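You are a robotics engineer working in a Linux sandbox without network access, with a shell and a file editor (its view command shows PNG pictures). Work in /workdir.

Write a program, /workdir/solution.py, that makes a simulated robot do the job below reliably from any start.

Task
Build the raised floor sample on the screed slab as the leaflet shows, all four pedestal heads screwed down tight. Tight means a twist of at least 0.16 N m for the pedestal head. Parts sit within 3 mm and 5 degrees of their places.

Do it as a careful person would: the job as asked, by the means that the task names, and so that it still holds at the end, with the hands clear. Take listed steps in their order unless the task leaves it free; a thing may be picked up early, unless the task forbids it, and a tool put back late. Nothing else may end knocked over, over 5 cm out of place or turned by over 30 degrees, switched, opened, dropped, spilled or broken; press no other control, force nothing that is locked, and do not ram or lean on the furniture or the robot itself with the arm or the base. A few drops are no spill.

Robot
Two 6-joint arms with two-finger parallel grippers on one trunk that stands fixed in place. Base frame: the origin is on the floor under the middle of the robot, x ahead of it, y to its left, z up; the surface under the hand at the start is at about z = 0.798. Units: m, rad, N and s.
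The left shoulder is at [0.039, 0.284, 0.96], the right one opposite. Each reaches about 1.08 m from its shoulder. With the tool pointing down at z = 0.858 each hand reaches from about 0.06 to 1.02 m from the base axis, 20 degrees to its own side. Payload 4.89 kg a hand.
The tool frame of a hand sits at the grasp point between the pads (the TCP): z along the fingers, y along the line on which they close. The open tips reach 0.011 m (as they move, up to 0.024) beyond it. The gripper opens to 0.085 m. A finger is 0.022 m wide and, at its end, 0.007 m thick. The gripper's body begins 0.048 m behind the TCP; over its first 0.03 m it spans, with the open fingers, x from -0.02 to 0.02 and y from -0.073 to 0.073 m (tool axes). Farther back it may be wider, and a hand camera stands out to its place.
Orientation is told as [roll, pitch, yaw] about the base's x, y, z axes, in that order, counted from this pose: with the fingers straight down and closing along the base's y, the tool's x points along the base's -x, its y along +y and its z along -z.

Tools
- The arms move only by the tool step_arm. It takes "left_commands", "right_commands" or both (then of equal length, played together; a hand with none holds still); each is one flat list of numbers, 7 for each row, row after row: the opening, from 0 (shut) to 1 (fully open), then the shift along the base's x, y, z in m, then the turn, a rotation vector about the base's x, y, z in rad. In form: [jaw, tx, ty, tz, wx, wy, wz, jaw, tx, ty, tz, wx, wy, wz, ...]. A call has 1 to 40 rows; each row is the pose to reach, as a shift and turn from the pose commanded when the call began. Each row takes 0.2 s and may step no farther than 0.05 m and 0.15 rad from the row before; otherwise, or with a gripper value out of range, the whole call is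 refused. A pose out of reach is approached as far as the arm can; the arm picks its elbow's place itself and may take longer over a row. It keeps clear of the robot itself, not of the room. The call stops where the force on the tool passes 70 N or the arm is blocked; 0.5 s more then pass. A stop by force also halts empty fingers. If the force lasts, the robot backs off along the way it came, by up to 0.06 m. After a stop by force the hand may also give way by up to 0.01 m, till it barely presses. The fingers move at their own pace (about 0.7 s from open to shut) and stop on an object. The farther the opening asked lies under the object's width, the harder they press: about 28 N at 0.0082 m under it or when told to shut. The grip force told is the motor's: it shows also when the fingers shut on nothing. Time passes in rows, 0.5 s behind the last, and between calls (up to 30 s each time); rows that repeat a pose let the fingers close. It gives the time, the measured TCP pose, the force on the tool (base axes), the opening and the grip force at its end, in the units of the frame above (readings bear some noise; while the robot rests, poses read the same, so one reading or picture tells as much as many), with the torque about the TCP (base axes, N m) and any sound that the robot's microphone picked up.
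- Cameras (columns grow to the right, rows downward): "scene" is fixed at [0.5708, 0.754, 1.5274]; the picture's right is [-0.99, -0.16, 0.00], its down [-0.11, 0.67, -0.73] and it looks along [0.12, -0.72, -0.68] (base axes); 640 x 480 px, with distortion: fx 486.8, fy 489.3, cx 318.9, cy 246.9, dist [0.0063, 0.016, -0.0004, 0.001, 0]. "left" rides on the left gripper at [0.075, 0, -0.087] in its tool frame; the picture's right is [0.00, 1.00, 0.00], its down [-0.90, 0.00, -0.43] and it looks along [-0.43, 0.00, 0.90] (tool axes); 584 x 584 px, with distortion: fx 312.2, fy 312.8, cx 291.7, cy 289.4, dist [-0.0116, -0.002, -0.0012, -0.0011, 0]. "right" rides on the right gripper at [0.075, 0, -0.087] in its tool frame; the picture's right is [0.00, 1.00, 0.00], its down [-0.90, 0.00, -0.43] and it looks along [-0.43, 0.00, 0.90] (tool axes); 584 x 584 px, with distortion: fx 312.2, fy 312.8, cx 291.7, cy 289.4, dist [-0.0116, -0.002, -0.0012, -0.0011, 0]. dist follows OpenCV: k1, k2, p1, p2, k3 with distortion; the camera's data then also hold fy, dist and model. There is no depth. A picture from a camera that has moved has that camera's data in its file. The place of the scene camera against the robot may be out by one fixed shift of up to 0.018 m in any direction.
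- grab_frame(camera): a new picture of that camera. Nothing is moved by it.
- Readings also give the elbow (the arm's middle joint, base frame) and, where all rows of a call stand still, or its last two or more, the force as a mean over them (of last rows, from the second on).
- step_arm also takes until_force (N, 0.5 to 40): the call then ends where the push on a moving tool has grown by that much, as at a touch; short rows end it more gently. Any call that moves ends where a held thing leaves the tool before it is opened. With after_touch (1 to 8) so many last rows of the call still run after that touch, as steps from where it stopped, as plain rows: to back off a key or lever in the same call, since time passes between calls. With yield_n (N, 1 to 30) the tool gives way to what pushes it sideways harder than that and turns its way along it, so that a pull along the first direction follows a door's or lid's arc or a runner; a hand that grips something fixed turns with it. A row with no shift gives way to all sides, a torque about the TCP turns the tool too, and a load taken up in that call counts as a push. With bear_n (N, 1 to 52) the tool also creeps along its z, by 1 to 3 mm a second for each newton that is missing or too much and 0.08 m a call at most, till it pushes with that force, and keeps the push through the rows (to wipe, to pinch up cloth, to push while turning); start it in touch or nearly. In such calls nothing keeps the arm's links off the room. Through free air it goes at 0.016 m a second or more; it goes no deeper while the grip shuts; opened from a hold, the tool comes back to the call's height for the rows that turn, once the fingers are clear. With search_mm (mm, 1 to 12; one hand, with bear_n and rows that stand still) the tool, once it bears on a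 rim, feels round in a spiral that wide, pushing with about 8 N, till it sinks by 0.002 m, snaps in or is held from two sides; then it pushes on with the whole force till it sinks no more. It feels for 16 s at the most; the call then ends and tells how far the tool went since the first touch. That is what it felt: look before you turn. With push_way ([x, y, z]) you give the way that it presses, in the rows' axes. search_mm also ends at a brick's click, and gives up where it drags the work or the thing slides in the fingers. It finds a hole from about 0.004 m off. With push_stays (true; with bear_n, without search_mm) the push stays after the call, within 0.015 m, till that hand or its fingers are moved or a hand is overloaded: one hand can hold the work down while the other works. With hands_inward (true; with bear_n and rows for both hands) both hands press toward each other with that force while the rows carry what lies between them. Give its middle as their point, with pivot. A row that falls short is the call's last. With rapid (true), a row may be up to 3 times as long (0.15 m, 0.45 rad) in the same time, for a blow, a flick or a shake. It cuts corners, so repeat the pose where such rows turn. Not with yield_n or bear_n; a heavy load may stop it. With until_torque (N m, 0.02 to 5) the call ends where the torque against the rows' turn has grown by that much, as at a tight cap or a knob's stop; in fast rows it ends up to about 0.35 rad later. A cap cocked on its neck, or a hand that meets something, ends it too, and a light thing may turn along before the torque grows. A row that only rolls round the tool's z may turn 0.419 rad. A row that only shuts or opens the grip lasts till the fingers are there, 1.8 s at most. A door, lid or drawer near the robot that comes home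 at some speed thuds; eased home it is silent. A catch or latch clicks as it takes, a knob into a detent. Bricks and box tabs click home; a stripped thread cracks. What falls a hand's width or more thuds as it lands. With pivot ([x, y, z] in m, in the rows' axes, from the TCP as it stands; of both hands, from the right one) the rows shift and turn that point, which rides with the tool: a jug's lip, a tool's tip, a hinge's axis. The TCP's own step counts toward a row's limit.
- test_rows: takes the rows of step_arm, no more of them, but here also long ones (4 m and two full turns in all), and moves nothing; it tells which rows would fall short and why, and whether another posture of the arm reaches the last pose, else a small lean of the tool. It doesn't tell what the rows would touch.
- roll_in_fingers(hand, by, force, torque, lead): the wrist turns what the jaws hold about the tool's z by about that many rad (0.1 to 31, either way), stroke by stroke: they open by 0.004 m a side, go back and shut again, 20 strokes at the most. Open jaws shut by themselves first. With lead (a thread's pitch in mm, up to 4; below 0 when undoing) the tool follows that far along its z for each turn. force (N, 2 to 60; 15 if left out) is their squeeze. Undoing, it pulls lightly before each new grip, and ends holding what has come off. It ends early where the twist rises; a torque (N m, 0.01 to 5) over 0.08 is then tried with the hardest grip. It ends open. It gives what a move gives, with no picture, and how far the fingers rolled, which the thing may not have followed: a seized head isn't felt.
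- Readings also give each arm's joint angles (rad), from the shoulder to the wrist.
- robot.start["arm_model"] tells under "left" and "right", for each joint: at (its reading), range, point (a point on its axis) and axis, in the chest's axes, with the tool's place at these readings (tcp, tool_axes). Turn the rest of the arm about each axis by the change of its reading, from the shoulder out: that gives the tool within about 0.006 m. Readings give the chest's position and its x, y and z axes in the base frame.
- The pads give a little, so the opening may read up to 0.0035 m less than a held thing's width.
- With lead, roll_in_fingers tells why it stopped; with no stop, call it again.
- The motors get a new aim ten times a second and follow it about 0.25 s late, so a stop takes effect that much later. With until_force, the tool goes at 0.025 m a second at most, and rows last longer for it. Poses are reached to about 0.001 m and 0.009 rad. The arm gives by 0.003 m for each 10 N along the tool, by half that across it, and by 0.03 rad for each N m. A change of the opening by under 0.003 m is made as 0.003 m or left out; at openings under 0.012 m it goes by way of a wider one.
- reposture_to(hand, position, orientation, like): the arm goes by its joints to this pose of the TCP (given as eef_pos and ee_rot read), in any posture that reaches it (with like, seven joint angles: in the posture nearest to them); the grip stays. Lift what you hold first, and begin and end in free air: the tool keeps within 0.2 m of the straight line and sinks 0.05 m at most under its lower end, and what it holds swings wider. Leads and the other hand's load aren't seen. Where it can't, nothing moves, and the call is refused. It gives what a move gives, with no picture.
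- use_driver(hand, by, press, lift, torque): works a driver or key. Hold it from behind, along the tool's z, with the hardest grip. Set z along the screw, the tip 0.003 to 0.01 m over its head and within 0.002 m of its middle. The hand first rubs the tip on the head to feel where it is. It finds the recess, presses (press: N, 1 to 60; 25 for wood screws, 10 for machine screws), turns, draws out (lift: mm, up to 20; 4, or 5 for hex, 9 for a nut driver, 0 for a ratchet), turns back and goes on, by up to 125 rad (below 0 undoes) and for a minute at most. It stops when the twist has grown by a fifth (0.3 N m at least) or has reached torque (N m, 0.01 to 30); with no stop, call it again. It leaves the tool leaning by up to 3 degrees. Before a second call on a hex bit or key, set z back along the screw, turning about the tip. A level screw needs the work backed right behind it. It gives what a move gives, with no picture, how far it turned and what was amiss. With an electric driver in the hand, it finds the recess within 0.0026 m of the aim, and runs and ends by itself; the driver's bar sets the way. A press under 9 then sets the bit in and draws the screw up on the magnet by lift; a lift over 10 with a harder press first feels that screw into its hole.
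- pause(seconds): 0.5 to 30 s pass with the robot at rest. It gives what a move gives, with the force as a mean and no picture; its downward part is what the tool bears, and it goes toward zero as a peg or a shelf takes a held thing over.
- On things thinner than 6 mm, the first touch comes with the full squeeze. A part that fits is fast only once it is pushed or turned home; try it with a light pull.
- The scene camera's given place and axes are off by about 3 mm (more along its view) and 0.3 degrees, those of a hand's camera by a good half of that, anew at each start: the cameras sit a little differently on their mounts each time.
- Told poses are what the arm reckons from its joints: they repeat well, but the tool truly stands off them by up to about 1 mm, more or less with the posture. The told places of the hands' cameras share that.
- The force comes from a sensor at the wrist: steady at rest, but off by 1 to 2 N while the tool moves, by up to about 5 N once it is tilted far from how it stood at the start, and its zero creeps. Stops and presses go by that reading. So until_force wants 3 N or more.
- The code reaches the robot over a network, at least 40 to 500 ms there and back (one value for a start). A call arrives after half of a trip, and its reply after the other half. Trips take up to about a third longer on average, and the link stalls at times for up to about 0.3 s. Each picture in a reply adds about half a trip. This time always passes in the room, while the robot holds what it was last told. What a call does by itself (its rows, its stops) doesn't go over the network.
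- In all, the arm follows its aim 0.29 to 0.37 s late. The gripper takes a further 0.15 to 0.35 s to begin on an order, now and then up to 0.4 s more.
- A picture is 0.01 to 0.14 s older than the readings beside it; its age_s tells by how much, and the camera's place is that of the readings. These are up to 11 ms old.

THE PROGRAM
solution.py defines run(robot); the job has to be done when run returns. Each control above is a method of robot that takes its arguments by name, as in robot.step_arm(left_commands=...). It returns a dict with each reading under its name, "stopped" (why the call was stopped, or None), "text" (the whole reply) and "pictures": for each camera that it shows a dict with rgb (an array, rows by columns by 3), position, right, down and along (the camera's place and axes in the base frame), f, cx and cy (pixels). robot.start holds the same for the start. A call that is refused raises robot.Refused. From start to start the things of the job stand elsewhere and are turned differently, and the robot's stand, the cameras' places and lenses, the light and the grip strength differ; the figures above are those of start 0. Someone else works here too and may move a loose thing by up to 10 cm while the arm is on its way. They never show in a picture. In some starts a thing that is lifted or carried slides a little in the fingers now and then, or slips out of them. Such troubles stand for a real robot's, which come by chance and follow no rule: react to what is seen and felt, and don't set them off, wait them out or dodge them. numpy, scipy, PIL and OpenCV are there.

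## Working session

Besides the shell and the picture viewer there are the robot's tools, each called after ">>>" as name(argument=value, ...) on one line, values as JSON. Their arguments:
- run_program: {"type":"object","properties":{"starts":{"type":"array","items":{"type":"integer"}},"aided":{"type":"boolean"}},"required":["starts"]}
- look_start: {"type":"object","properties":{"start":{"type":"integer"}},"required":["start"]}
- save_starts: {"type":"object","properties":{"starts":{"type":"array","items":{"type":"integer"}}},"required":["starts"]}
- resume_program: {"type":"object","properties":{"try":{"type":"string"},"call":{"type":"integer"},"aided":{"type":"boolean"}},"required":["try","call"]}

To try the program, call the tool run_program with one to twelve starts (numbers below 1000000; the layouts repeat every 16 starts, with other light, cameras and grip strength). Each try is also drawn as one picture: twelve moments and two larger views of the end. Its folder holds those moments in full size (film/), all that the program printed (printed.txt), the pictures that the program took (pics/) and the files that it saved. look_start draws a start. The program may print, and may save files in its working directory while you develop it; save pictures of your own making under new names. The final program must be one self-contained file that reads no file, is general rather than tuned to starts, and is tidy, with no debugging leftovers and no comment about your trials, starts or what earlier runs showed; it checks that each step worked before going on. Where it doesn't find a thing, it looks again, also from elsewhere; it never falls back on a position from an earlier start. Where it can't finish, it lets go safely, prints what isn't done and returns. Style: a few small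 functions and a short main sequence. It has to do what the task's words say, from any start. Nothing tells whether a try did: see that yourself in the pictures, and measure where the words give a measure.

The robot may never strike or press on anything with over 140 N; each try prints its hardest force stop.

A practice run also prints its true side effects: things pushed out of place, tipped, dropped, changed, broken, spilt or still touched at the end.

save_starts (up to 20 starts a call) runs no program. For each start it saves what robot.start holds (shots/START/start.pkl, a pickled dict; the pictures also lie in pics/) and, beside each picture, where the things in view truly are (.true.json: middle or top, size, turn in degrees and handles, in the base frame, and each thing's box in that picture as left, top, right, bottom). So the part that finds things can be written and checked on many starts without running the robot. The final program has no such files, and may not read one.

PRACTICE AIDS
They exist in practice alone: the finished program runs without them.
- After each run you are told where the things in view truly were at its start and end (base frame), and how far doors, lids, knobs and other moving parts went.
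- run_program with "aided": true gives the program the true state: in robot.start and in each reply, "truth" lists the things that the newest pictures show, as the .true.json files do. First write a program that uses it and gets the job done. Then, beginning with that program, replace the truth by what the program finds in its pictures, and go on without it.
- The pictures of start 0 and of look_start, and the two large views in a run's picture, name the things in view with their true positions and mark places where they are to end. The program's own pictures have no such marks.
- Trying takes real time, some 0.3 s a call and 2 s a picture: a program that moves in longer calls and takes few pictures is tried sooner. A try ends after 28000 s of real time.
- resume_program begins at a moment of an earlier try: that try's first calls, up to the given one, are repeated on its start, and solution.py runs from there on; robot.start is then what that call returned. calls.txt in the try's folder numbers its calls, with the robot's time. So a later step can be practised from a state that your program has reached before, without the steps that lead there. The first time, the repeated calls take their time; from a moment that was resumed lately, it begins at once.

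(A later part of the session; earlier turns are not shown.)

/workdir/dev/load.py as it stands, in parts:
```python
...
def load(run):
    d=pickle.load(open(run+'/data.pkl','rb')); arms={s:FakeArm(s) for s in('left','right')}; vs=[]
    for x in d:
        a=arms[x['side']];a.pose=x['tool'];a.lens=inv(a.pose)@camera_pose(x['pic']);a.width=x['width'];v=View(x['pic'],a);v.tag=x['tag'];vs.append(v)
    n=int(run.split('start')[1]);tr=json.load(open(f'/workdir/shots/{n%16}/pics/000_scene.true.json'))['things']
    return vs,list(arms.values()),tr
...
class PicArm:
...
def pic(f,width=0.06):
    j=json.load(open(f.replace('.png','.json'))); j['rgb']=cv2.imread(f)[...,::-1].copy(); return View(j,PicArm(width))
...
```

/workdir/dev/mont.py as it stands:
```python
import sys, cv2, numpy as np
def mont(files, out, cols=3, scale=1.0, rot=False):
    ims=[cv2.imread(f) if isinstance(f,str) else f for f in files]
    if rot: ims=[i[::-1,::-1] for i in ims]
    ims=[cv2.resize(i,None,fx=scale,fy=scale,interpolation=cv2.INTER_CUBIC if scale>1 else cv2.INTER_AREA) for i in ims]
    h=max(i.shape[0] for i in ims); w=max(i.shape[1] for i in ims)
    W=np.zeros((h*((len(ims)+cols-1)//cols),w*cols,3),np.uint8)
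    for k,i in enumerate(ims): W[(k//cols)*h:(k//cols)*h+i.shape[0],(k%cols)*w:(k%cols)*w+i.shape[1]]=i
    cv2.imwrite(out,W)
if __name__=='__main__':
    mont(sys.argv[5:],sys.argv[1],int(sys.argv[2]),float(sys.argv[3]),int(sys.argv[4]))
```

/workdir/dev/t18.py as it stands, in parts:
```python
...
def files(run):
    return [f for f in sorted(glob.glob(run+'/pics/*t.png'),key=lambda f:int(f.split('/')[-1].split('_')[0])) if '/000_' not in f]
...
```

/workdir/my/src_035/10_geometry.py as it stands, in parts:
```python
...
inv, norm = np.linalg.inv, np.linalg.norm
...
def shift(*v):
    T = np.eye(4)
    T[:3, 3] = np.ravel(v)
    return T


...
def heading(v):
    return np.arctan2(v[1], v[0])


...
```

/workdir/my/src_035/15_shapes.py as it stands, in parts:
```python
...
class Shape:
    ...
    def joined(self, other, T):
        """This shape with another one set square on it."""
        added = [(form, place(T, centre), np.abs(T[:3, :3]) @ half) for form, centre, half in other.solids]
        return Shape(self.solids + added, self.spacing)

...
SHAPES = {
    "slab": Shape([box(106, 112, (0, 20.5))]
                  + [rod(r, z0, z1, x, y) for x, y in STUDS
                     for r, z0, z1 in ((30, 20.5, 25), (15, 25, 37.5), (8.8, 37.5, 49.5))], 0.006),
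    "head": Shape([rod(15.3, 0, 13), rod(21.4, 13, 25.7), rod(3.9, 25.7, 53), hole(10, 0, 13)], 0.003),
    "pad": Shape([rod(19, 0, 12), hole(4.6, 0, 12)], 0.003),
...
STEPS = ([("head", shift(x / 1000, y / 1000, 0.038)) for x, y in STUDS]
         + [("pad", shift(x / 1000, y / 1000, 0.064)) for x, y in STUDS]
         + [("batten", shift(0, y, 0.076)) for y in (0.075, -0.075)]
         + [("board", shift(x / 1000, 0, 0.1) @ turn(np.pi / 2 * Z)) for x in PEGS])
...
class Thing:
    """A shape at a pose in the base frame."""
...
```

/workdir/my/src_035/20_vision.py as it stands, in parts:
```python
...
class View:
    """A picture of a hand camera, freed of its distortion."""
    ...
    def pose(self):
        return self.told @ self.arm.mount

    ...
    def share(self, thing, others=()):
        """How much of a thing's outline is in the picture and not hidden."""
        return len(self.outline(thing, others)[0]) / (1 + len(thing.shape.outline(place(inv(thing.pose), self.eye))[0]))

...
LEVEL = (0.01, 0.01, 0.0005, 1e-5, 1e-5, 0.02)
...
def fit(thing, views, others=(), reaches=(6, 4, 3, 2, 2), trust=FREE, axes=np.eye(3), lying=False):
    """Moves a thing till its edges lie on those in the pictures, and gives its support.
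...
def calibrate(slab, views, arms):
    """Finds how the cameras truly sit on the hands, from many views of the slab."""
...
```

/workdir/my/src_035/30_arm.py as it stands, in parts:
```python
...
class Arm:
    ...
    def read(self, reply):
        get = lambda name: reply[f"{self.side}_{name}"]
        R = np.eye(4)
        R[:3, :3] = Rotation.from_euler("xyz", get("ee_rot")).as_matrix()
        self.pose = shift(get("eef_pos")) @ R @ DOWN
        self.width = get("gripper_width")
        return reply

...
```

>>> run_program(starts=[143,144,145,146,147,148])

```text
start 143: the program ran to its end; ended at 1240 s after 404 calls; force stops 0; side effects: none; picture: runs/035_start143/film.png
truly, at the start (base frame, m): rubber pad middle [0.801, -0.288, 0.813], turned -11.0 degrees; rubber pad middle [0.871, -0.269, 0.813], turned -119.0 degrees; rubber pad middle [0.738, -0.318, 0.813], turned -121.0 degrees; rubber pad middle [0.879, -0.06, 0.813], turned 76.0 degrees; pegged batten middle [0.652, -0.105, 0.826], turned 94.0 degrees; pegged batten middle [0.702, -0.162, 0.826], turned -90.0 degrees; drilled floorboard middle [0.587, 0.302, 0.814], turned -90.0 degrees; drilled floorboard middle [0.656, 0.302, 0.814], turned -90.0 degrees; drilled floorboard middle [0.725, 0.302, 0.814], turned -90.0 degrees; drilled floorboard middle [0.794, 0.302, 0.814], turned -90.0 degrees; drilled floorboard middle [0.863, 0.302, 0.814], turned -91.0 degrees; pedestal head middle [0.881, -0.366, 0.815], turned -93.0 degrees; pedestal head middle [0.677, -0.226, 0.834], turned -90.0 degrees; pedestal head middle [0.752, -0.226, 0.834], turned -90.0 degrees; pedestal head middle [0.863, -0.152, 0.829], turned -142.0 degrees; screed slab middle [0.702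, 0.05, 0.832], turned -90.0 degrees
truly, at the end (base frame, m): rubber pad middle [0.636, -0.027, 0.877], turned -16.0 degrees; rubber pad middle [0.636, 0.124, 0.877], turned -127.0 degrees; rubber pad middle [0.762, 0.124, 0.877], turned -60.0 degrees; rubber pad middle [0.762, -0.027, 0.877], turned 76.0 degrees; pegged batten middle [0.7, -0.026, 0.903], turned 90.0 degrees; pegged batten middle [0.699, 0.124, 0.903], turned -90.0 degrees; drilled floorboard middle [0.616, 0.048, 0.914], turned -90.0 degrees; drilled floorboard middle [0.658, 0.049, 0.914], turned -90.0 degrees; drilled floorboard middle [0.7, 0.049, 0.915], turned -89.0 degrees; drilled floorboard middle [0.742, 0.049, 0.915], turned -90.0 degrees; drilled floorboard middle [0.784, 0.05, 0.915], turned -89.0 degrees; pedestal head middle [0.636, -0.026, 0.872], turned 77.0 degrees; pedestal head middle [0.762, 0.124, 0.872], turned -83.0 degrees; pedestal head middle [0.762, -0.026, 0.872], turned -90.0 degrees; pedestal head middle [0.636, 0.124, 0.872], turned 109.0 degrees; screed slab middle [0.699, 0.049, 0.832], turned -90.0 degrees
Snag: the board has slipped out
The floor sample is built.

start 144: the program ran to its end; ended at 1200 s after 357 calls; force stops 0; side effects: none; picture: runs/035_start144/film.png
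truly, at the start (base frame, m): rubber pad middle [0.812, -0.313, 0.813], turned 10.0 degrees; rubber pad middle [0.741, -0.29, 0.813], turned -57.0 degrees; rubber pad middle [0.966, -0.219, 0.813], turned -73.0 degrees; rubber pad middle [0.924, -0.118, 0.813], turned 140.0 degrees; pegged batten middle [0.698, -0.109, 0.826], turned 86.0 degrees; pegged batten middle [0.752, -0.162, 0.826], turned -90.0 degrees; drilled floorboard middle [0.588, 0.306, 0.812], turned 102.0 degrees; drilled floorboard middle [0.749, 0.296, 0.814], turned -109.0 degrees; drilled floorboard middle [0.931, 0.069, 0.814], turned -85.0 degrees; drilled floorboard middle [0.844, 0.302, 0.814], turned -90.0 degrees; drilled floorboard middle [0.913, 0.302, 0.814], turned -91.0 degrees; pedestal head middle [0.618, -0.259, 0.829], turned 41.0 degrees; pedestal head middle [0.752, -0.222, 0.829], turned 168.0 degrees; pedestal head middle [0.824, -0.235, 0.829], turned 28.0 degrees; pedestal head middle [0.901, -0.307, 0.829], turned -20.0 degrees; screed slab middle [0.752, 0.05, 0.832], turned -90.0 degrees
truly, at the end (base frame, m): rubber pad middle [0.814, -0.026, 0.877], turned 15.0 degrees; rubber pad middle [0.688, -0.024, 0.877], turned 135.0 degrees; pegged batten middle [0.752, 0.125, 0.903], turned 90.0 degrees; pegged batten middle [0.751, -0.025, 0.903], turned -90.0 degrees; drilled floorboard middle [0.71, 0.05, 0.915], turned 90.0 degrees; drilled floorboard middle [0.835, 0.05, 0.915], turned -90.0 degrees; drilled floorboard middle [0.668, 0.05, 0.915], turned -90.0 degrees; drilled floorboard middle [0.751, 0.05, 0.915], turned -90.0 degrees; drilled floorboard middle [0.794, 0.05, 0.915], turned -90.0 degrees; pedestal head middle [0.688, -0.024, 0.872], turned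 -178.0 degrees; pedestal head middle [0.814, -0.025, 0.872], turned -3.0 degrees; screed slab middle [0.751, 0.05, 0.832], turned -90.0 degrees; cream work board middle [0.792, 0.05, 0.802], turned -90.0 degrees
The floor sample is built.

start 145: the program ran to its end; ended at 1365 s after 424 calls; force stops 0; side effects: none; picture: runs/035_start145/film.png
truly, at the start (base frame, m): rubber pad middle [0.59, -0.258, 0.809], turned 111.0 degrees; rubber pad middle [0.765, -0.337, 0.811], turned 147.0 degrees; rubber pad middle [0.591, -0.163, 0.81], turned 32.0 degrees; rubber pad middle [0.843, -0.285, 0.813], turned -45.0 degrees; pegged batten middle [0.752, -0.106, 0.826], turned -90.0 degrees; pegged batten middle [0.752, -0.162, 0.826], turned -90.0 degrees; drilled floorboard middle [0.637, 0.302, 0.814], turned -90.0 degrees; drilled floorboard middle [0.706, 0.302, 0.814], turned -90.0 degrees; drilled floorboard middle [0.775, 0.302, 0.814], turned -90.0 degrees; drilled floorboard middle [0.844, 0.302, 0.814], turned -90.0 degrees; drilled floorboard middle [0.936, 0.369, 0.814], turned 101.0 degrees; pedestal head middle [0.704, -0.235, 0.829], turned 25.0 degrees; pedestal head middle [0.94, -0.194, 0.829], turned 129.0 degrees; pedestal head middle [0.962, -0.269, 0.829], turned -40.0 degrees; pedestal head middle [0.958, 0.051, 0.829], turned -102.0 degrees; screed slab middle [0.752, 0.05, 0.832], turned -90.0 degrees
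truly, at the end (base frame, m): rubber pad middle [0.816, 0.125, 0.877], turned 137.0 degrees; rubber pad middle [0.689, -0.026, 0.877], turned 149.0 degrees; rubber pad middle [0.689, 0.124, 0.877], turned -45.0 degrees; pegged batten middle [0.753, 0.125, 0.903], turned -90.0 degrees; pegged batten middle [0.752, -0.025, 0.903], turned -90.0 degrees; drilled floorboard middle [0.669, 0.05, 0.915], turned -90.0 degrees; drilled floorboard middle [0.711, 0.05, 0.915], turned -90.0 degrees; drilled floorboard middle [0.753, 0.05, 0.915], turned -90.0 degrees; drilled floorboard middle [0.795, 0.049, 0.915], turned -90.0 degrees; drilled floorboard middle [0.837, 0.049, 0.915], turned 90.0 degrees; pedestal head middle [0.689, -0.025, 0.872], turned -74.0 degrees; pedestal head middle [0.815, 0.125, 0.872], turned 104.0 degrees; pedestal head middle [0.689, 0.125, 0.872], turned -28.0 degrees; screed slab middle [0.752, 0.05, 0.832], turned -90.0 degrees; cream work board middle [0.792, 0.05, 0.802], turned -90.0 degrees
Snag: the board has slipped out
The floor sample is built.

start 146: the program ran to its end; ended at 1085 s after 379 calls; force stops 0; side effects: none; picture: runs/035_start146/film.png
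truly, at the start (base frame, m): rubber pad middle [0.633, -0.433, 0.812], turned -46.0 degrees; rubber pad middle [0.708, -0.415, 0.813], turned -73.0 degrees; rubber pad middle [0.942, -0.442, 0.809], turned -128.0 degrees; rubber pad middle [0.917, -0.199, 0.813], turned -93.0 degrees; pegged batten middle [0.752, -0.206, 0.826], turned -90.0 degrees; pegged batten middle [0.68, -0.257, 0.826], turned -94.0 degrees; drilled floorboard middle [0.623, 0.216, 0.814], turned 89.0 degrees; drilled floorboard middle [0.706, 0.202, 0.814], turned -90.0 degrees; drilled floorboard middle [0.775, 0.202, 0.814], turned -90.0 degrees; drilled floorboard middle [0.844, 0.202, 0.814], turned -90.0 degrees; drilled floorboard middle [0.913, 0.202, 0.814], turned -91.0 degrees; pedestal head middle [0.777, -0.401, 0.829], turned 93.0 degrees; pedestal head middle [0.619, -0.317, 0.829], turned -62.0 degrees; pedestal head middle [0.947, -0.367, 0.829], turned -53.0 degrees; pedestal head middle [0.863, -0.357, 0.829], turned -97.0 degrees; screed slab middle [0.752, -0.05, 0.832], turned -90.0 degrees
truly, at the end (base frame, m): rubber pad middle [0.814, -0.125, 0.877], turned -31.0 degrees; rubber pad middle [0.688, -0.124, 0.877], turned -87.0 degrees; pegged batten middle [0.751, 0.026, 0.903], turned -90.0 degrees; pegged batten middle [0.752, -0.124, 0.903], turned -90.0 degrees; drilled floorboard middle [0.836, -0.049, 0.915], turned 90.0 degrees; drilled floorboard middle [0.793, -0.049, 0.915], turned -90.0 degrees; drilled floorboard middle [0.71, -0.05, 0.915], turned -90.0 degrees; drilled floorboard middle [0.752, -0.05, 0.915], turned -90.0 degrees; drilled floorboard middle [0.668, -0.049, 0.915], turned -89.0 degrees; pedestal head middle [0.689, 0.026, 0.872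], turned -58.0 degrees; pedestal head middle [0.814, -0.125, 0.872], turned -91.0 degrees; pedestal head middle [0.688, -0.124, 0.872], turned -140.0 degrees; screed slab middle [0.752, -0.05, 0.832], turned -90.0 degrees
The floor sample is built.

start 147: the program ran to its end; ended at 1220 s after 388 calls; force stops 0; side effects: none; picture: runs/035_start147/film.png
truly, at the start (base frame, m): rubber pad middle [0.495, -0.044, 0.811], turned -41.0 degrees; rubber pad middle [0.576, -0.209, 0.813], turned -63.0 degrees; rubber pad middle [0.64, -0.12, 0.813], turned -176.0 degrees; rubber pad middle [0.841, 0.081, 0.813], turned 70.0 degrees; pegged batten middle [0.652, -0.006, 0.826], turned -90.0 degrees; pegged batten middle [0.652, -0.062, 0.826], turned -90.0 degrees; drilled floorboard middle [0.537, 0.402, 0.814], turned -90.0 degrees; drilled floorboard middle [0.606, 0.402, 0.814], turned -90.0 degrees; drilled floorboard middle [0.675, 0.402, 0.814], turned -90.0 degrees; drilled floorboard middle [0.744, 0.402, 0.814], turned -90.0 degrees; drilled floorboard middle [0.813, 0.402, 0.814], turned -91.0 degrees; pedestal head middle [0.858, -0.18, 0.829], turned 150.0 degrees; pedestal head middle [0.42, -0.192, 0.82], turned -164.0 degrees; pedestal head middle [0.702, -0.126, 0.834], turned -90.0 degrees; pedestal head middle [0.841, -0.091, 0.829], turned 173.0 degrees; screed slab middle [0.652, 0.15, 0.832], turned -90.0 degrees
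truly, at the end (base frame, m): rubber pad middle [0.588, 0.075, 0.877], turned -43.0 degrees; rubber pad middle [0.714, 0.075, 0.877], turned -62.0 degrees; rubber pad middle [0.589, 0.225, 0.877], turned -168.0 degrees; rubber pad middle [0.715, 0.225, 0.877], turned 71.0 degrees; pegged batten middle [0.653, 0.225, 0.903], turned -90.0 degrees; pegged batten middle [0.652, 0.075, 0.903], turned -90.0 degrees; drilled floorboard middle [0.736, 0.149, 0.915], turned -90.0 degrees; drilled floorboard middle [0.652, 0.15, 0.915], turned -90.0 degrees; drilled floorboard middle [0.695, 0.15, 0.915], turned -90.0 degrees; drilled floorboard middle [0.568, 0.15, 0.915], turned -90.0 degrees; drilled floorboard middle [0.61, 0.15, 0.915], turned -90.0 degrees; pedestal head middle [0.715, 0.225, 0.872], turned 110.0 degrees; pedestal head middle [0.589, 0.225, 0.872], turned 71.0 degrees; pedestal head middle [0.715, 0.075, 0.872], turned -79.0 degrees; pedestal head middle [0.589, 0.075, 0.872], turned 155.0 degrees; screed slab middle [0.652, 0.15, 0.832], turned -90.0 degrees
Snag: the board has slipped out
Snag: the fingers missed the board
The floor sample is built.

start 148: the program ran to its end; ended at 1198 s after 348 calls; force stops 0; side effects: none; picture: runs/035_start148/film.png
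truly, at the start (base frame, m): rubber pad middle [0.744, -0.351, 0.804], turned -86.0 degrees; rubber pad middle [0.848, -0.298, 0.813], turned 36.0 degrees; rubber pad middle [0.535, -0.348, 0.809], turned -25.0 degrees; rubber pad middle [0.78, -0.274, 0.813], turned -8.0 degrees; pegged batten middle [0.841, 0.021, 0.826], turned 171.0 degrees; pegged batten middle [0.652, -0.162, 0.826], turned -90.0 degrees; drilled floorboard middle [0.488, 0.0, 0.812], turned -77.0 degrees; drilled floorboard middle [0.606, 0.302, 0.814], turned -90.0 degrees; drilled floorboard middle [0.675, 0.302, 0.814], turned -90.0 degrees; drilled floorboard middle [0.744, 0.302, 0.814], turned -90.0 degrees; drilled floorboard middle [0.853, 0.391, 0.814], turned -123.0 degrees; pedestal head middle [0.501, -0.196, 0.829], turned 3.0 degrees; pedestal head middle [0.807, -0.184, 0.829], turned -58.0 degrees; pedestal head middle [0.702, -0.226, 0.834], turned -90.0 degrees; pedestal head middle [0.643, -0.317, 0.829], turned 140.0 degrees; screed slab middle [0.652, 0.05, 0.832], turned -90.0 degrees
truly, at the end (base frame, m): rubber pad middle [0.588, -0.025, 0.877], turned -80.0 degrees; rubber pad middle [0.588, 0.124, 0.877], turned -21.0 degrees; rubber pad middle [0.713, -0.026, 0.877], turned -9.0 degrees; pegged batten middle [0.651, -0.025, 0.903], turned 90.0 degrees; pegged batten middle [0.652, 0.124, 0.903], turned -91.0 degrees; drilled floorboard middle [0.568, 0.05, 0.915], turned -90.0 degrees; drilled floorboard middle [0.652, 0.049, 0.915], turned -90.0 degrees; drilled floorboard middle [0.693, 0.049, 0.915], turned -91.0 degrees; drilled floorboard middle [0.61, 0.05, 0.915], turned -91.0 degrees; drilled floorboard middle [0.735, 0.049, 0.915], turned -90.0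 degrees; pedestal head middle [0.587, -0.025, 0.872], turned -85.0 degrees; pedestal head middle [0.713, -0.026, 0.872], turned -123.0 degrees; screed slab middle [0.651, 0.049, 0.832], turned -90.0 degrees; cream work board middle [0.692, 0.05, 0.802], turned -90.0 degrees
The floor sample is built.
```

View /workdir/runs/035_start143/film.png

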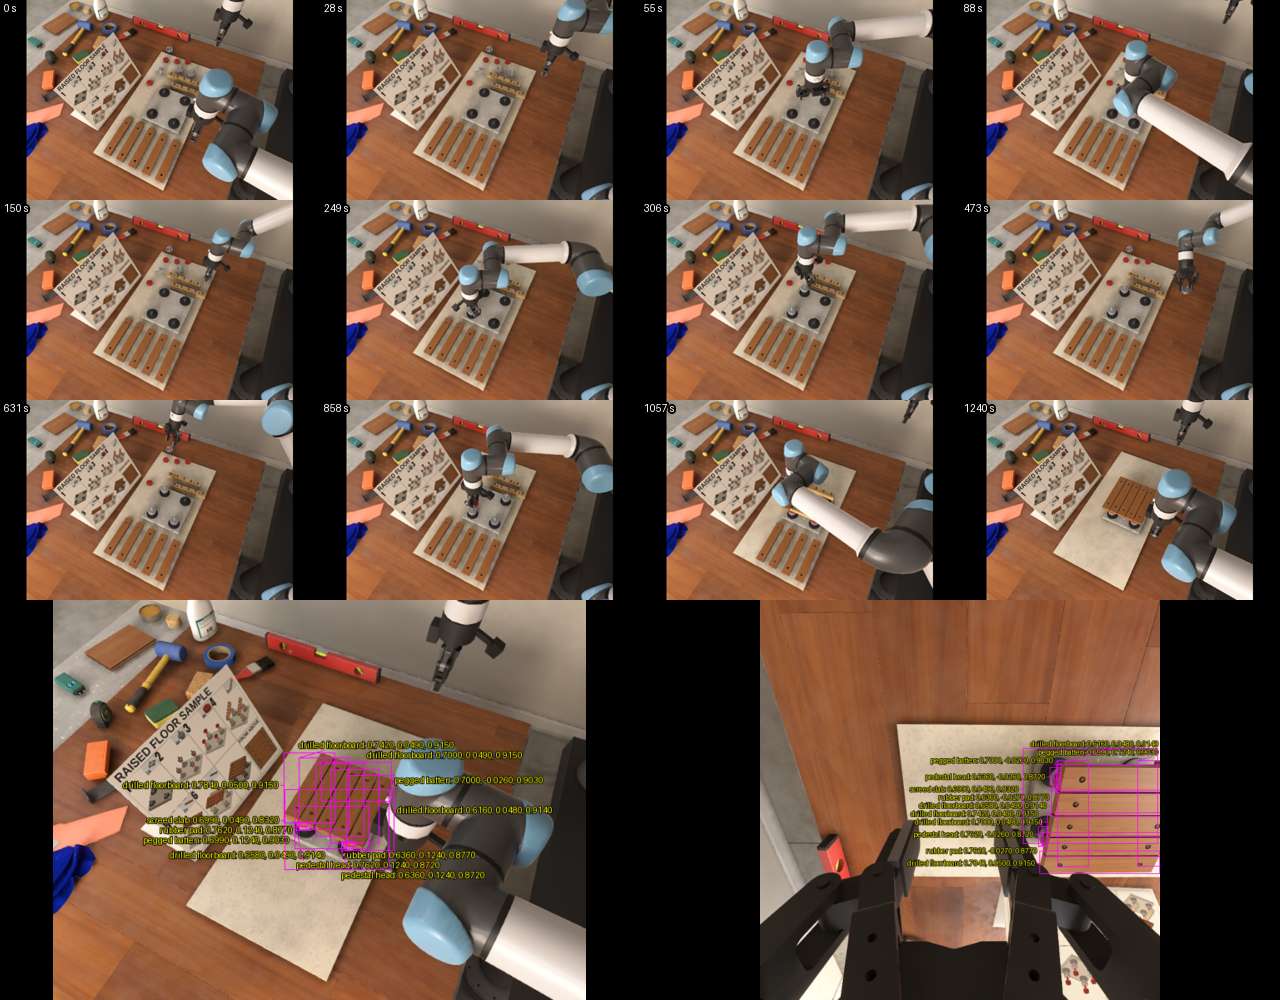

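```bash
cd /workdir; ls runs/035_start143 | head; ls runs/035_start143/pics | wc -l; sed -n 1,5p runs/035_start143/calls.txt | cut -c1-250; cat dev/t22.py; cat dev/load.py; cat dev/trace.py
```

```text
calls.txt
film
film.png
pics
printed.txt
solution.py
276
1 3.1 s step_arm
2 4.6 s step_arm
3 5.0 s grab_frame
4 7.7 s step_arm
5 8.0 s grab_frame
exec(open('/workdir/dev/t18.py').read().split("def job")[0])
def job(run):
    fs=files(run); n=len(fs); tr=truth(int(run.split('start')[1]))
    if tr is None: tr=np.array({13:[.802,.05,0],15:[.702,.05,0]}[int(run.split('start')[1])%16])
    shape=SHAPES['slab']
    for kind,seat in STEPS[:4]: shape=shape.joined(SHAPES[kind],seat)
    best={}
    for f in fs[int(n*.5):]:
        v=pic(f,0.06); w=Thing('slab',shift(tr[0],tr[1],.807),shape)
        pads=[Thing('pad',w.pose@s) for _,s in STEPS[4:8]]
        if not any(v.share(p)>.8 for p in pads): continue
        fit(w,[v],pads,(8,6,4,2,2),LEVEL)
        for k,(_,s) in enumerate(STEPS[4:8]):
            p=Thing('pad',w.pose@s)
            if v.share(p)>.8 and norm(p.middle-v.eye)<.26:
                q=find_seated('pad',p.pose,[v],[w])
                if q and q.merit>best.get(k,(0,))[0]: best[k]=(q.merit,1000*(q.middle-p.middle)[2],f)
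    return run[14:],best
if __name__=='__main__':
    runs=sorted(glob.glob('/workdir/runs/03[01]_*'))
    with Pool(2) as p: R=p.map(job,runs,1)
    for r,b in R: print(r,[f'{b[k][0]:.2f}/{b[k][1]:+.1f}mm' if k in b else None for k in range(4)])
    mont([b[3][2] for r,b in R],'/workdir/my/m1.png',4,0.55,True)
import sys,glob,pickle,json,time,re
sys.path.insert(0,'/workdir/dev')
from mont import mont
for f in sorted(glob.glob('/workdir/src/*.py')): exec(compile(open(f).read(),f,'exec'))
class FakeArm:
    def __init__(s,side): s.side=side; s.mount=np.eye(4)
def load(run):
    d=pickle.load(open(run+'/data.pkl','rb')); arms={s:FakeArm(s) for s in('left','right')}; vs=[]
    for x in d:
        a=arms[x['side']];a.pose=x['tool'];a.lens=inv(a.pose)@camera_pose(x['pic']);a.width=x['width'];v=View(x['pic'],a);v.tag=x['tag'];vs.append(v)
    n=int(run.split('start')[1]);tr=json.load(open(f'/workdir/shots/{n%16}/pics/000_scene.true.json'))['things']
    return vs,list(arms.values()),tr
def draw(v,things,scale=1,col=(0,255,0)):
    im=cv2.resize(np.clip(v.image,0,255).astype(np.uint8)[...,::-1],None,fx=scale,fy=scale,interpolation=cv2.INTER_CUBIC)
    for t in things:
        P=t.shape.points if t.kind=='hand' else v.outline(t,things)[0]
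        if len(P):
            for p in v.project(place(t.pose,P)):
                if abs(p).max()<2000: cv2.circle(im,(int((p[0]+.5)*scale),int((p[1]+.5)*scale)),1,col if t.kind!='hand' else (255,255,0),-1)
    return im
RUNS=sorted(glob.glob('/workdir/runs/00[67]_*'),key=lambda r:int(r.split('start')[1])%16)

LENS=np.array([[0,-.9027,-.4302,.0752],[1,0,0,0],[0,-.4302,.9027,-.0866],[0,0,0,1.]])
class PicArm:
    def __init__(s,width): s.mount=np.eye(4); s.width=width; s.lens=LENS
def pic(f,width=0.06):
    j=json.load(open(f.replace('.png','.json'))); j['rgb']=cv2.imread(f)[...,::-1].copy(); return View(j,PicArm(width))
def picfile(run,call):
    run='/workdir/runs/'+run
    calls=[int(l[1:].split()[0]) for l in open(run+'/log.txt') if '  snap' in l]
    files=[f for f in sorted(glob.glob(run+'/pics/*t.png'),key=lambda f:int(f.split('/')[-1].split('_')[0])) if '/000_' not in f]
    return files[calls.index(call)]


# ======== development tracing (not part of the final program)
import time as _time, traceback as _tb, pickle as _pk
_G = {'n': 0, 'truth': [], 'clock': 0}
_NAME = {'slab': 'slab', 'head': 'head', 'pad': 'pad', 'batten': 'batten', 'board': 'floorboard'}
_tf = open('truths.pkl', 'wb')
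_log = open('log.txt', 'w')
def _say(*a):
    print(f"[{_G['n']} t{_G['clock']:.0f}]", *a, file=_log, flush=True)
def _r(v, k=1000): return np.round(np.array(v) * k, 1).tolist()
def _err(t):
    T = [x for x in _G['truth'] if _NAME[t.kind] in x['name']]
    if not T: return ''
    x = min(T, key=lambda x: norm(t.middle - x['centre']))
    m = t.middle if t.kind != 'slab' else place(t.pose, .025 * Z)
    return f" err {_r(m - x['centre'])} tilt {np.degrees(angle(t.axis, Z)):.0f}/{x['tilt']}"
class _Robot:
    def __init__(s, r): s.r, s.start, s.Refused = r, r.start, r.Refused
    def __getattr__(s, name):
        def call(**kw):
            out = getattr(s.r, name)(**kw); _G['n'] += 1; _G['clock'] = out.get('clock', _G['clock'])
            if name == 'grab_frame':
                _pk.dump((_G['n'], out.get('truth')), _tf); _tf.flush()
                _G['truth'] = out.get('truth', []); _say('  snap', kw['camera'], _r(out['pictures'][kw['camera']]['position']))
            else:
                side = kw.get('hand') or ('left' if 'left_commands' in kw else 'right')
                opts = {k: v for k, v in kw.items() if 'commands' not in k}
                extra = [l[:150] for l in out['text'].split('\n') if not l.startswith(('left_', 'right_', 'chest', 'clock', 'truth', 'stopped')) and 'joints allow' not in l]
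                if opts or out['stopped'] or extra:
                    _say('  ', name, side, opts, _r(out[side + '_eef_pos']), 'F', out[side + '_contact_force'], 'w', out[side + '_gripper_width'], str(out['stopped'])[:90], extra)
            return out
        return call
def _wrap(cls, name, after):
    f = getattr(cls, name) if cls else globals()[name]
    def g(*a, **k):
        t0 = _time.process_time()
        try: out = f(*a, **k)
        except Snag as e:
            if not getattr(e, 'said', 0): _say('SNAG in', name, e); e.said = 1
            raise
        m = after(out, *a)
        if m: _say(name, m, f'({_time.process_time() - t0:.1f}s)')
        return out
    if cls: setattr(cls, name, g)
    else: globals()[name] = g
_D = lambda T: f"lean {np.degrees(angle(T[:3, 2], -Z)):.0f} slant {T[2, 1]:.2f}"
_wrap(Site, 'survey', lambda o, s, *a: f"slab {_r(s.work.pose[:3, 3])} {dict(Counter(p.kind for p in s.loose))}")
_wrap(Site, 'look', lambda o, s, *a: f"{dict(Counter(p.kind for p in s.loose))} lost {len(s.lost)} sharp {[p.kind + f' {p.merit:.2f}' for p in s.loose if p.sharp]}")
_wrap(Site, 'choose', lambda c, s, *a: f"{c.part.kind} {c.arm.side} cost {c.cost:.1f} at {_r(c.part.middle)} tilt {np.degrees(angle(c.part.axis, Z)):.0f} {_D(c.tool)} open {c.opening:.3f} " + (f"hold {_r(c.hold[:3, 3])}" if c.slide is None else f"DRAG {_r(c.slide)}") if c.part else 'NOTHING')
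_wrap(Site, 'drag', lambda o, s, c: 'done')
_wrap(Site, 'grasp', lambda o, s, c: f"w {c.arm.width} off {_r((c.arm.pose - c.tool)[:3, 3])}")
_wrap(None, 'find_held', lambda m, p, v, o: f"{m:.2f} in tool {_r(place(inv(v.hand.pose), p.middle))} axis {np.round(v.hand.pose[:3, :3].T @ p.axis, 2)} w {v.arm.width}{_err(p)}")
_wrap(Site, 'measure_work', lambda o, s, v, ot: f"{s.work_seen} {support(s.work, v, s.loose + ot):.2f} {_r(s.work.pose[:3, 3])} yaw {np.degrees(heading(s.work.pose[:3, 0])):.2f}{_err(s.work)}")
_wrap(Site, 'misfit', lambda o, s, p, seat: f"{p.kind} {_r(o)}" if p is s.held else '')
_wrap(None, 'find_seated', lambda o, k, *a: f"{o.merit:.2f}{_err(o)}" if o else 'NOTHING')
_wrap(Site, 'inspect', lambda o, *a: f"height {o and round(o * 1000, 1)}")
_wrap(Site, 'set_on', lambda o, s, *a: 'done' if o else 'NOT AS HELD')
_wrap(Site, 'set_aside', lambda o, s: 'done')
_wrap(Site, 'push_home', lambda o, s, *a: 'done')
_wrap(Site, 'tighten', lambda o, s, *a: 'done')
_wrap(Site, 'go', lambda o, s, a, g: f"{a.side} off {apart(a.pose, g) * 1000:.1f} spare {a.spare(g):.3f}" if apart(a.pose, g) > .003 else '')
def _next(s):
    n = len(STEPS) - s.left_over.total()
    if n == len(STEPS): return ''
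    k, seat = STEPS[n]; m = []
    for h in (0, .005, .01):
        t = Thing(k, shift(h * Z) @ s.work.pose @ seat); tl = .001 if k in ('head', 'pad') else .05
        m.append(fit(t, [_G['view']], [s.work], trust=(.0002, .0002, .005, tl, tl, tl)))
    return f'empty next seat {k} {max(m):.2f}'
_wrap(Arm, 'snap', lambda o, a: _G.update(view=o))
_wrap(Site, 'install', lambda o, s, k, seat: f"======== {k} {dict(s.left_over)} {_next(s)}")
_run = run
def run(robot):
    try: _run(_Robot(robot))
    except Exception:
        _say(_tb.format_exc()); raise
    finally: _say('END cpu', round(_time.process_time()))
```

```bash
cd /workdir && cat dev/t18.py; ls dev; cat runs/035_start143/calls.txt | awk '{print $4}' | sort | uniq -c
```

```text
exec(open('/workdir/dev/load.py').read())
cv2.setNumThreads(1)
from multiprocessing import Pool
def truth(n):
    for f in glob.glob(f'/workdir/shots/{n%16}/pics/*.true.json'):
        for t in json.load(open(f))['things']:
            if 'slab' in t['name']: return np.array(t['centre'])
def files(run):
    return [f for f in sorted(glob.glob(run+'/pics/*t.png'),key=lambda f:int(f.split('/')[-1].split('_')[0])) if '/000_' not in f]
def job(a):
    run,k=a
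    views=[pic(f,0.085) for f in files(run)[12*k:12*k+12]]
    t0=time.process_time()
    s=find('slab',views,[]) if 'locate_slab' not in globals() else [x for x in [locate_slab(views)] if x]
    tr=truth(int(run.split('start')[1]))
    if not s: return (run[14:],k,0,None,0,0)
    m=s[0].middle
    if tr is None: tr=np.array([np.round((m[0]-.002)/.05)*.05+.002,np.round(m[1]/.05)*.05,0])
    return (run[14:],k,round(float(s[0].merit),2),np.round(1000*(m-tr)[:2],1).tolist(),round(float(np.degrees(heading(s[0].pose[:3,0]))),1),round(time.process_time()-t0,1))
if __name__=='__main__':
    jobs=[(r,0) for r in sorted(glob.glob('/workdir/runs/0*')) if r[14:17] in '010 013 014 015 016 017 018 019 026 027 028'.split() or r[14:17]>'028']+[('/workdir/runs/028_start115',k) for k in (1,2,3)]
    with Pool(int(sys.argv[1])) as p: R=p.map(job,jobs,1)
    R.sort(key=lambda r:r[2])
    print(len(R),'merits',np.percentile([r[2] for r in R],[0,5,10,25,50,100]),'time',np.mean([r[5] for r in R]))
    for r in R[:12]: print(r)
    print('worst errors')
    for r in sorted((r for r in R if r[3]),key=lambda r:-np.hypot(*r[3]))[:6]: print(r)
arrange.py
build.sh
dims.py
e1.py
ed.py
fit0.py
lg.sh
lib0.py
load.py
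mont.py
moves.py
plot_layouts.py
r5.sh
resume.py
rs.sh
sh.py
slides.py
st.sh
t1.py
t10.py
t11.py
t12.py
t13.py
t14.py
t15.py
t16.py
t17.py
t18.py
t19.py
t2.py
t20.py
t21.py
t22.py
t23.py
t24.py
t25.py
t26.py
t27.py
t3.py
t4.py
t5.py
t6.py
t7.py
t8.py
t9.py
tr.py
trace.py
    135 grab_frame
      1 pause
      6 roll_in_fingers
    262 step_arm
```

```bash
cd /workdir && cat > dev/t28.py <<'E'
exec(open('/workdir/dev/t18.py').read().split("def job")[0])
run='/workdir/runs/'+sys.argv[1]
calls=[l.split() for l in open(run+'/calls.txt')]
snaps=[(int(c[0]),float(c[1])) for c in calls if c[3]=='grab_frame']
rolls=[(int(c[0]),float(c[1])) for c in calls if c[3]=='roll_in_fingers']
print('rolls',rolls)
fs=[f for f in files(run)]
print(len(fs),len(snaps))
tr=np.array([float(sys.argv[2]),float(sys.argv[3]),0])
idx=np.array([int(f.split('/')[-1].split('_')[0]) for f in fs]); print(fs[:3],fs[-2:])
last=None
for f,(n,t) in zip(fs,snaps):
    v=pic(f,0.06); w=Thing('slab',shift(tr[0],tr[1],.807))
    if v.share(w)<.6 or norm(w.middle-v.eye)>.3: continue
    m=fit(w,[v],[],(8,6,4,2,2),LEVEL)
    if m>.25: print(n,t,f.split('_')[-1][:-4],f'{m:.2f}',np.round(1000*(w.pose[:2,3]-tr[:2]),1),round(np.degrees(heading(w.pose[:3,0])),2))
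E
python dev/t28.py 035_start143 .702 .05
```

```text
rolls [(73, 248.9), (74, 273.5), (97, 397.1), (151, 597.2), (152, 620.3), (201, 813.6)]
135 135
['/workdir/runs/035_start143/pics/003_left.png', '/workdir/runs/035_start143/pics/006_left.png', '/workdir/runs/035_start143/pics/008_left.png'] ['/workdir/runs/035_start143/pics/440_left.png', '/workdir/runs/035_start143/pics/443_left.png']
28 48.5 right 0.55 [ 0.  -2.7] -0.29
30 51.1 right 0.60 [-0.2 -3. ] -0.16
32 55.2 right 0.63 [ 1.  -0.4] -0.14
34 58.5 right 0.67 [-0.7  0.9] -0.11
37 67.9 right 0.60 [-2.8 -1.8] -0.12
40 77.8 left 0.62 [-1.1  0.4] 0.02
42 80.6 left 0.59 [-0.1 -0.6] -0.09
44 84.8 left 0.59 [ 0.5 -1.5] -0.11
46 88.1 left 0.62 [ 1.6 -1.4] -0.1
49 97.4 left 0.63 [1.  0.3] -0.11
66 167.5 right 0.54 [-1.4 -2.7] -0.2
68 170.0 right 0.54 [-1.4 -2.7] -0.23
76 275.3 right 0.56 [ 0.7 -1.7] -0.08
90 305.6 right 0.48 [ 0.1 -1.9] -0.29
92 307.6 right 0.50 [ 0.1 -1.8] -0.31
144 516.4 left 0.54 [-0.9 -1.3] -0.56
146 519.0 left 0.51 [-0.5 -1.5] -0.51
154 622.1 left 0.49 [-0.6 -1.5] -0.55
194 723.4 left 0.45 [-0.3 -1.3] -0.58
196 725.4 left 0.45 [-0.2 -1.4] -0.55
203 815.4 left 0.37 [ 0.5 -0.5] -0.58
257 936.9 right 0.32 [-1.5 -2.2] -0.0
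271 965.7 right 0.49 [-1.9 -3.2] 0.07
```

```bash
cd /workdir && cat > dev/t28.py <<'E'
exec(open('/workdir/dev/t18.py').read().split("def job")[0])
def job(a):
    run,sx,sy=a; out=[run]
    run='/workdir/runs/'+run
    calls=[l.split() for l in open(run+'/calls.txt')]
    snaps=[(int(c[0]),float(c[1])) for c in calls if c[3]=='grab_frame']
    rolls=[int(c[0]) for c in calls if c[3]=='roll_in_fingers']
    out.append(f'rolls {rolls}')
    fs=files(run); arms={s:PicArm(.085) for s in('left','right')}
    def view(f,w):
        j=json.load(open(f.replace('.png','.json'))); j['rgb']=cv2.imread(f)[...,::-1].copy(); a=arms[f.split('_')[-1][:-4]]; a.width=w; return View(j,a)
    slab=Thing('slab',shift(sx,sy,.807)); calibrate(slab,[view(f,.085) for f in fs[:22]],list(arms.values()))
    P0=slab.pose.copy(); shapes=[SHAPES['slab']]
    for kind,seat in STEPS: shapes.append(shapes[-1].joined(SHAPES[kind],seat))
    k=0
    for f,(n,t) in list(zip(fs,snaps))[22:]:
        v=view(f,.05)
        if v.share(slab)<.5 or norm(slab.middle-v.eye)>.32: continue
        R=[]
        for j in range(k,min(k+3,16)):
            w=Thing('slab',slab.pose.copy(),shapes[j]); R.append((fit(w,[v],[],(6,4,2,2),LEVEL),j,w))
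        m,k,w=max(R,key=lambda r:r[0])
        if m>.25: slab.pose=w.pose; out.append(f"{n} {f.split('_')[-1][0]} step{k} {m:.2f} {np.round(1000*(w.pose-P0)[:2,3],1)} {np.degrees(heading(w.pose[:3,0])):.2f}")
    return '\n'.join(out)
if __name__=='__main__':
    A=sys.argv[1:]
    with Pool(2) as p: print('\n'.join(p.map(job,[(A[i],float(A[i+1]),float(A[i+2])) for i in range(0,len(A),3)])))
E
python dev/t28.py 035_start143 .702 .05 035_start148 .652 .05
```

```text
035_start143
rolls [73, 74, 97, 151, 152, 201]
66 r step1 0.60 [-0.8 -0.4] -0.03
68 r step1 0.60 [-0.9 -0.5] 0.04
76 r step1 0.67 [-0.6  0.1] -0.09
85 r step1 0.45 [-0.6 -0.1] -0.01
90 r step2 0.55 [-0.9 -0.2] -0.20
92 r step2 0.55 [-1. -0.] -0.25
99 r step2 0.66 [-1.6 -0.6] -0.36
139 l step2 0.48 [-1.1 -0.5] -0.44
144 l step2 0.61 [-0.1 -0.3] -0.48
146 l step3 0.59 [ 0.2 -0.5] -0.51
154 l step3 0.64 [ 0.1 -0.5] -0.51
189 l step3 0.57 [ 0.5 -0.5] -0.58
194 l step4 0.63 [ 0.2 -0.5] -0.54
196 l step4 0.66 [ 0.1 -0.6] -0.54
203 l step4 0.68 [0.2 0. ] -0.58
217 r step4 0.64 [-1.1 -0.7] -0.65
222 r step4 0.29 [-2.2 -0.9] -0.17
224 r step4 0.55 [-3.3 -0.9] 0.03
226 r step5 0.67 [-3.7 -0.8] -0.03
229 r step5 0.69 [-3.5 -0.9] 0.06
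238 r step5 0.49 [-3.3 -0.8] 0.10
240 r step6 0.65 [-3.2 -0.8] 0.02
243 r step6 0.63 [-3.3 -0.9] -0.02
252 r step6 0.57 [-3.  -1.4] -0.08
257 r step7 0.74 [-3.2 -1.1] 0.07
271 r step8 0.66 [-3.1 -1.1] -0.08
281 l step8 0.35 [-2.3 -1.1] 0.13
283 l step9 0.64 [-2.  -1.1] -0.01
286 l step9 0.69 [-1.9 -1.2] -0.05
295 l step11 0.33 [-2.5 -0.9] -0.08
297 l step11 0.52 [-2.2 -0.4] -0.08
300 l step11 0.50 [-2.3 -0.4] -0.06
309 l step11 0.39 [-2.4 -0.1] 0.14
312 l step11 0.65 [-1.8  0. ] 0.24
315 l step11 0.68 [-1.8 -0.2] 0.27
326 l step11 0.73 [-2.7 -0.3] 0.12
328 l step11 0.74 [-2.1 -0.7] 0.25
339 l step11 0.35 [-2.6 -0.4] 0.25
342 l step12 0.71 [-2.5 -0.6] 0.31
345 l step12 0.72 [-2.7 -0.6] 0.26
354 l step12 0.44 [-2.1 -0.5] 0.47
357 l step13 0.60 [-1.9 -0.5] 0.50
360 l step13 0.44 [-2.  -0.4] 0.53
363 l step13 0.60 [-2.  -0.5] 0.50
366 l step13 0.42 [-2.1 -0.5] 0.47
369 l step13 0.56 [-1.9 -0.7] 0.48
372 l step13 0.79 [-2.1 -1. ] 0.31
381 l step14 0.46 [-1.6 -0.8] 0.48
384 l step14 0.58 [-1.8 -0.7] 0.46
387 l step14 0.74 [-2.  -0.8] 0.20
396 l step15 0.44 [-1.4 -0.6] 0.40
399 l step15 0.57 [-1.  -0.6] 0.47
402 l step15 0.74 [-1.4 -1. ] 0.25
035_start148
rolls [95, 96, 119, 142, 143, 179, 180]
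88 r step1 0.39 [-0.7 -0.4] -0.11
90 r step1 0.46 [-1.2 -0.4] -0.06
98 r step1 0.49 [-1.  -0.5] -0.04
107 r step2 0.38 [-1.2 -0.3] 0.17
112 r step2 0.45 [-0.9 -0.5] -0.03
114 r step2 0.45 [-0.8 -0.7] -0.08
121 r step2 0.59 [-1.2 -1.1] -0.09
135 r step3 0.57 [-1.  -1.6] -0.06
137 r step3 0.48 [-1.2 -1.2] -0.04
172 l step4 0.70 [ 0.1 -0.8] 0.02
174 l step4 0.69 [-0.  -0.5] 0.03
182 l step4 0.70 [-0.2 -0.6] -0.15
194 r step4 0.55 [-1.1 -0.7] -0.20
199 r step5 0.62 [-1.4 -0.8] -0.07
208 r step5 0.59 [-1.2 -0.7] -0.10
213 r step6 0.63 [-1.4 -0.5] -0.10
222 r step6 0.52 [-1.2 -1.7] -0.15
227 r step8 0.68 [-1.1 -1.9] -0.10
236 r step8 0.58 [-1.2 -1.1] -0.18
240 r step8 0.59 [-1.6 -1. ] -0.41
243 r step8 0.67 [-1.7 -1. ] -0.38
253 l step8 0.40 [-1.  -0.6] -0.31
255 l step9 0.69 [-0.3 -0.7] -0.36
258 l step9 0.71 [-0.8 -0.8] -0.41
267 l step9 0.34 [-0.4 -0.3] -0.20
269 l step10 0.63 [-0.2  0. ] -0.26
272 l step10 0.71 [-0.4 -0.1] -0.38
281 l step11 0.42 [-1.2  0.1] -0.07
283 l step11 0.71 [-1.3 -0.1] -0.13
286 l step11 0.74 [-1.2 -0.1] -0.15
295 l step12 0.45 [-1.4  0.2] -0.15
298 l step12 0.63 [-1.2  0.1] -0.15
301 l step12 0.77 [-1.   0.1] -0.21
310 l step12 0.54 [-0.9  0.1] -0.25
313 l step13 0.73 [-0.7  0.2] -0.39
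316 l step13 0.78 [-0.3  0. ] -0.32
325 l step14 0.44 [-0.3 -0.1] -0.43
328 l step14 0.50 [-0.1  0.1] -0.45
331 l step14 0.73 [-0. -0.] -0.40
340 l step15 0.27 [0.1 0. ] -0.27
343 l step15 0.35 [ 0.3 -0.1] -0.52
346 l step15 0.74 [-0.2 -0.2] -0.45
```

```bash
cd /workdir && sed -n 203,230p runs/035_start143/calls.txt | tr '\n' ';'; cat > dev/t29.py <<'E'
exec(open('/workdir/dev/t18.py').read().split("def job")[0])
run='/workdir/runs/'+sys.argv[1]
calls=[l.split() for l in open(run+'/calls.txt')]
snaps=[int(c[0]) for c in calls if c[3]=='grab_frame']
fs=[f for f,n in zip(files(run),snaps) if int(sys.argv[2])<=n<=int(sys.argv[3])]
for f in fs:
    v=pic(f); print(f.split('/')[-1],v.hand.pose[:3,3].round(4),v.hand.pose[:3,2].round(2),v.hand.pose[:3,1].round(2))
mont(fs,'/workdir/my/m1.png',4,0.6,True)
E
python dev/t29.py 035_start143 204 229
```

```text
203 815.4 s grab_frame;204 821.1 s step_arm;205 825.5 s step_arm;206 825.8 s grab_frame;207 829.1 s step_arm;208 829.5 s grab_frame;209 832.5 s step_arm;210 832.9 s grab_frame;211 836.0 s step_arm;212 840.3 s step_arm;213 842.3 s step_arm;214 843.8 s step_arm;215 844.2 s grab_frame;216 850.6 s step_arm;217 851.0 s grab_frame;218 855.3 s step_arm;219 855.7 s grab_frame;220 857.7 s step_arm;221 862.1 s step_arm;222 862.4 s grab_frame;223 870.7 s step_arm;224 871.0 s grab_frame;225 875.4 s step_arm;226 875.9 s grab_frame;227 877.9 s step_arm;228 879.4 s step_arm;229 879.7 s grab_frame;230 882.6 s step_arm;240_right.png [ 0.8706 -0.2702  0.891 ] [-0.01 -0.   -1.  ] [-0.02  1.   -0.  ]
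242_right.png [ 0.8006 -0.2903  0.8924] [-0.  0. -1.] [0.04 1.   0.  ]
244_right.png [ 0.7372 -0.32    0.8908] [-0.  0. -1.] [0.04 1.   0.  ]
249_right.png [ 0.7364 -0.3206  0.8917] [-0.  0. -1.] [0. 1. 0.]
251_right.png [0.765  0.1236 0.9332] [-0.01 -0.   -1.  ] [ 0.01  1.   -0.  ]
253_right.png [0.7635 0.1229 0.8976] [-0.02 -0.   -1.  ] [ 0.01  1.   -0.01]
257_right.png [0.7685 0.116  0.932 ] [-0.17  0.3  -0.94] [ 0.87  0.49 -0.  ]
259_right.png [0.7589 0.1224 0.9323] [ 0.01 -0.   -1.  ] [-0.86  0.51 -0.01]
261_right.png [0.7606 0.1234 0.8964] [-0.   -0.02 -1.  ] [-0.87  0.5  -0.01]
264_right.png [0.752  0.1188 0.9563] [-0.   -0.02 -1.  ] [-0.87  0.5  -0.01]
```

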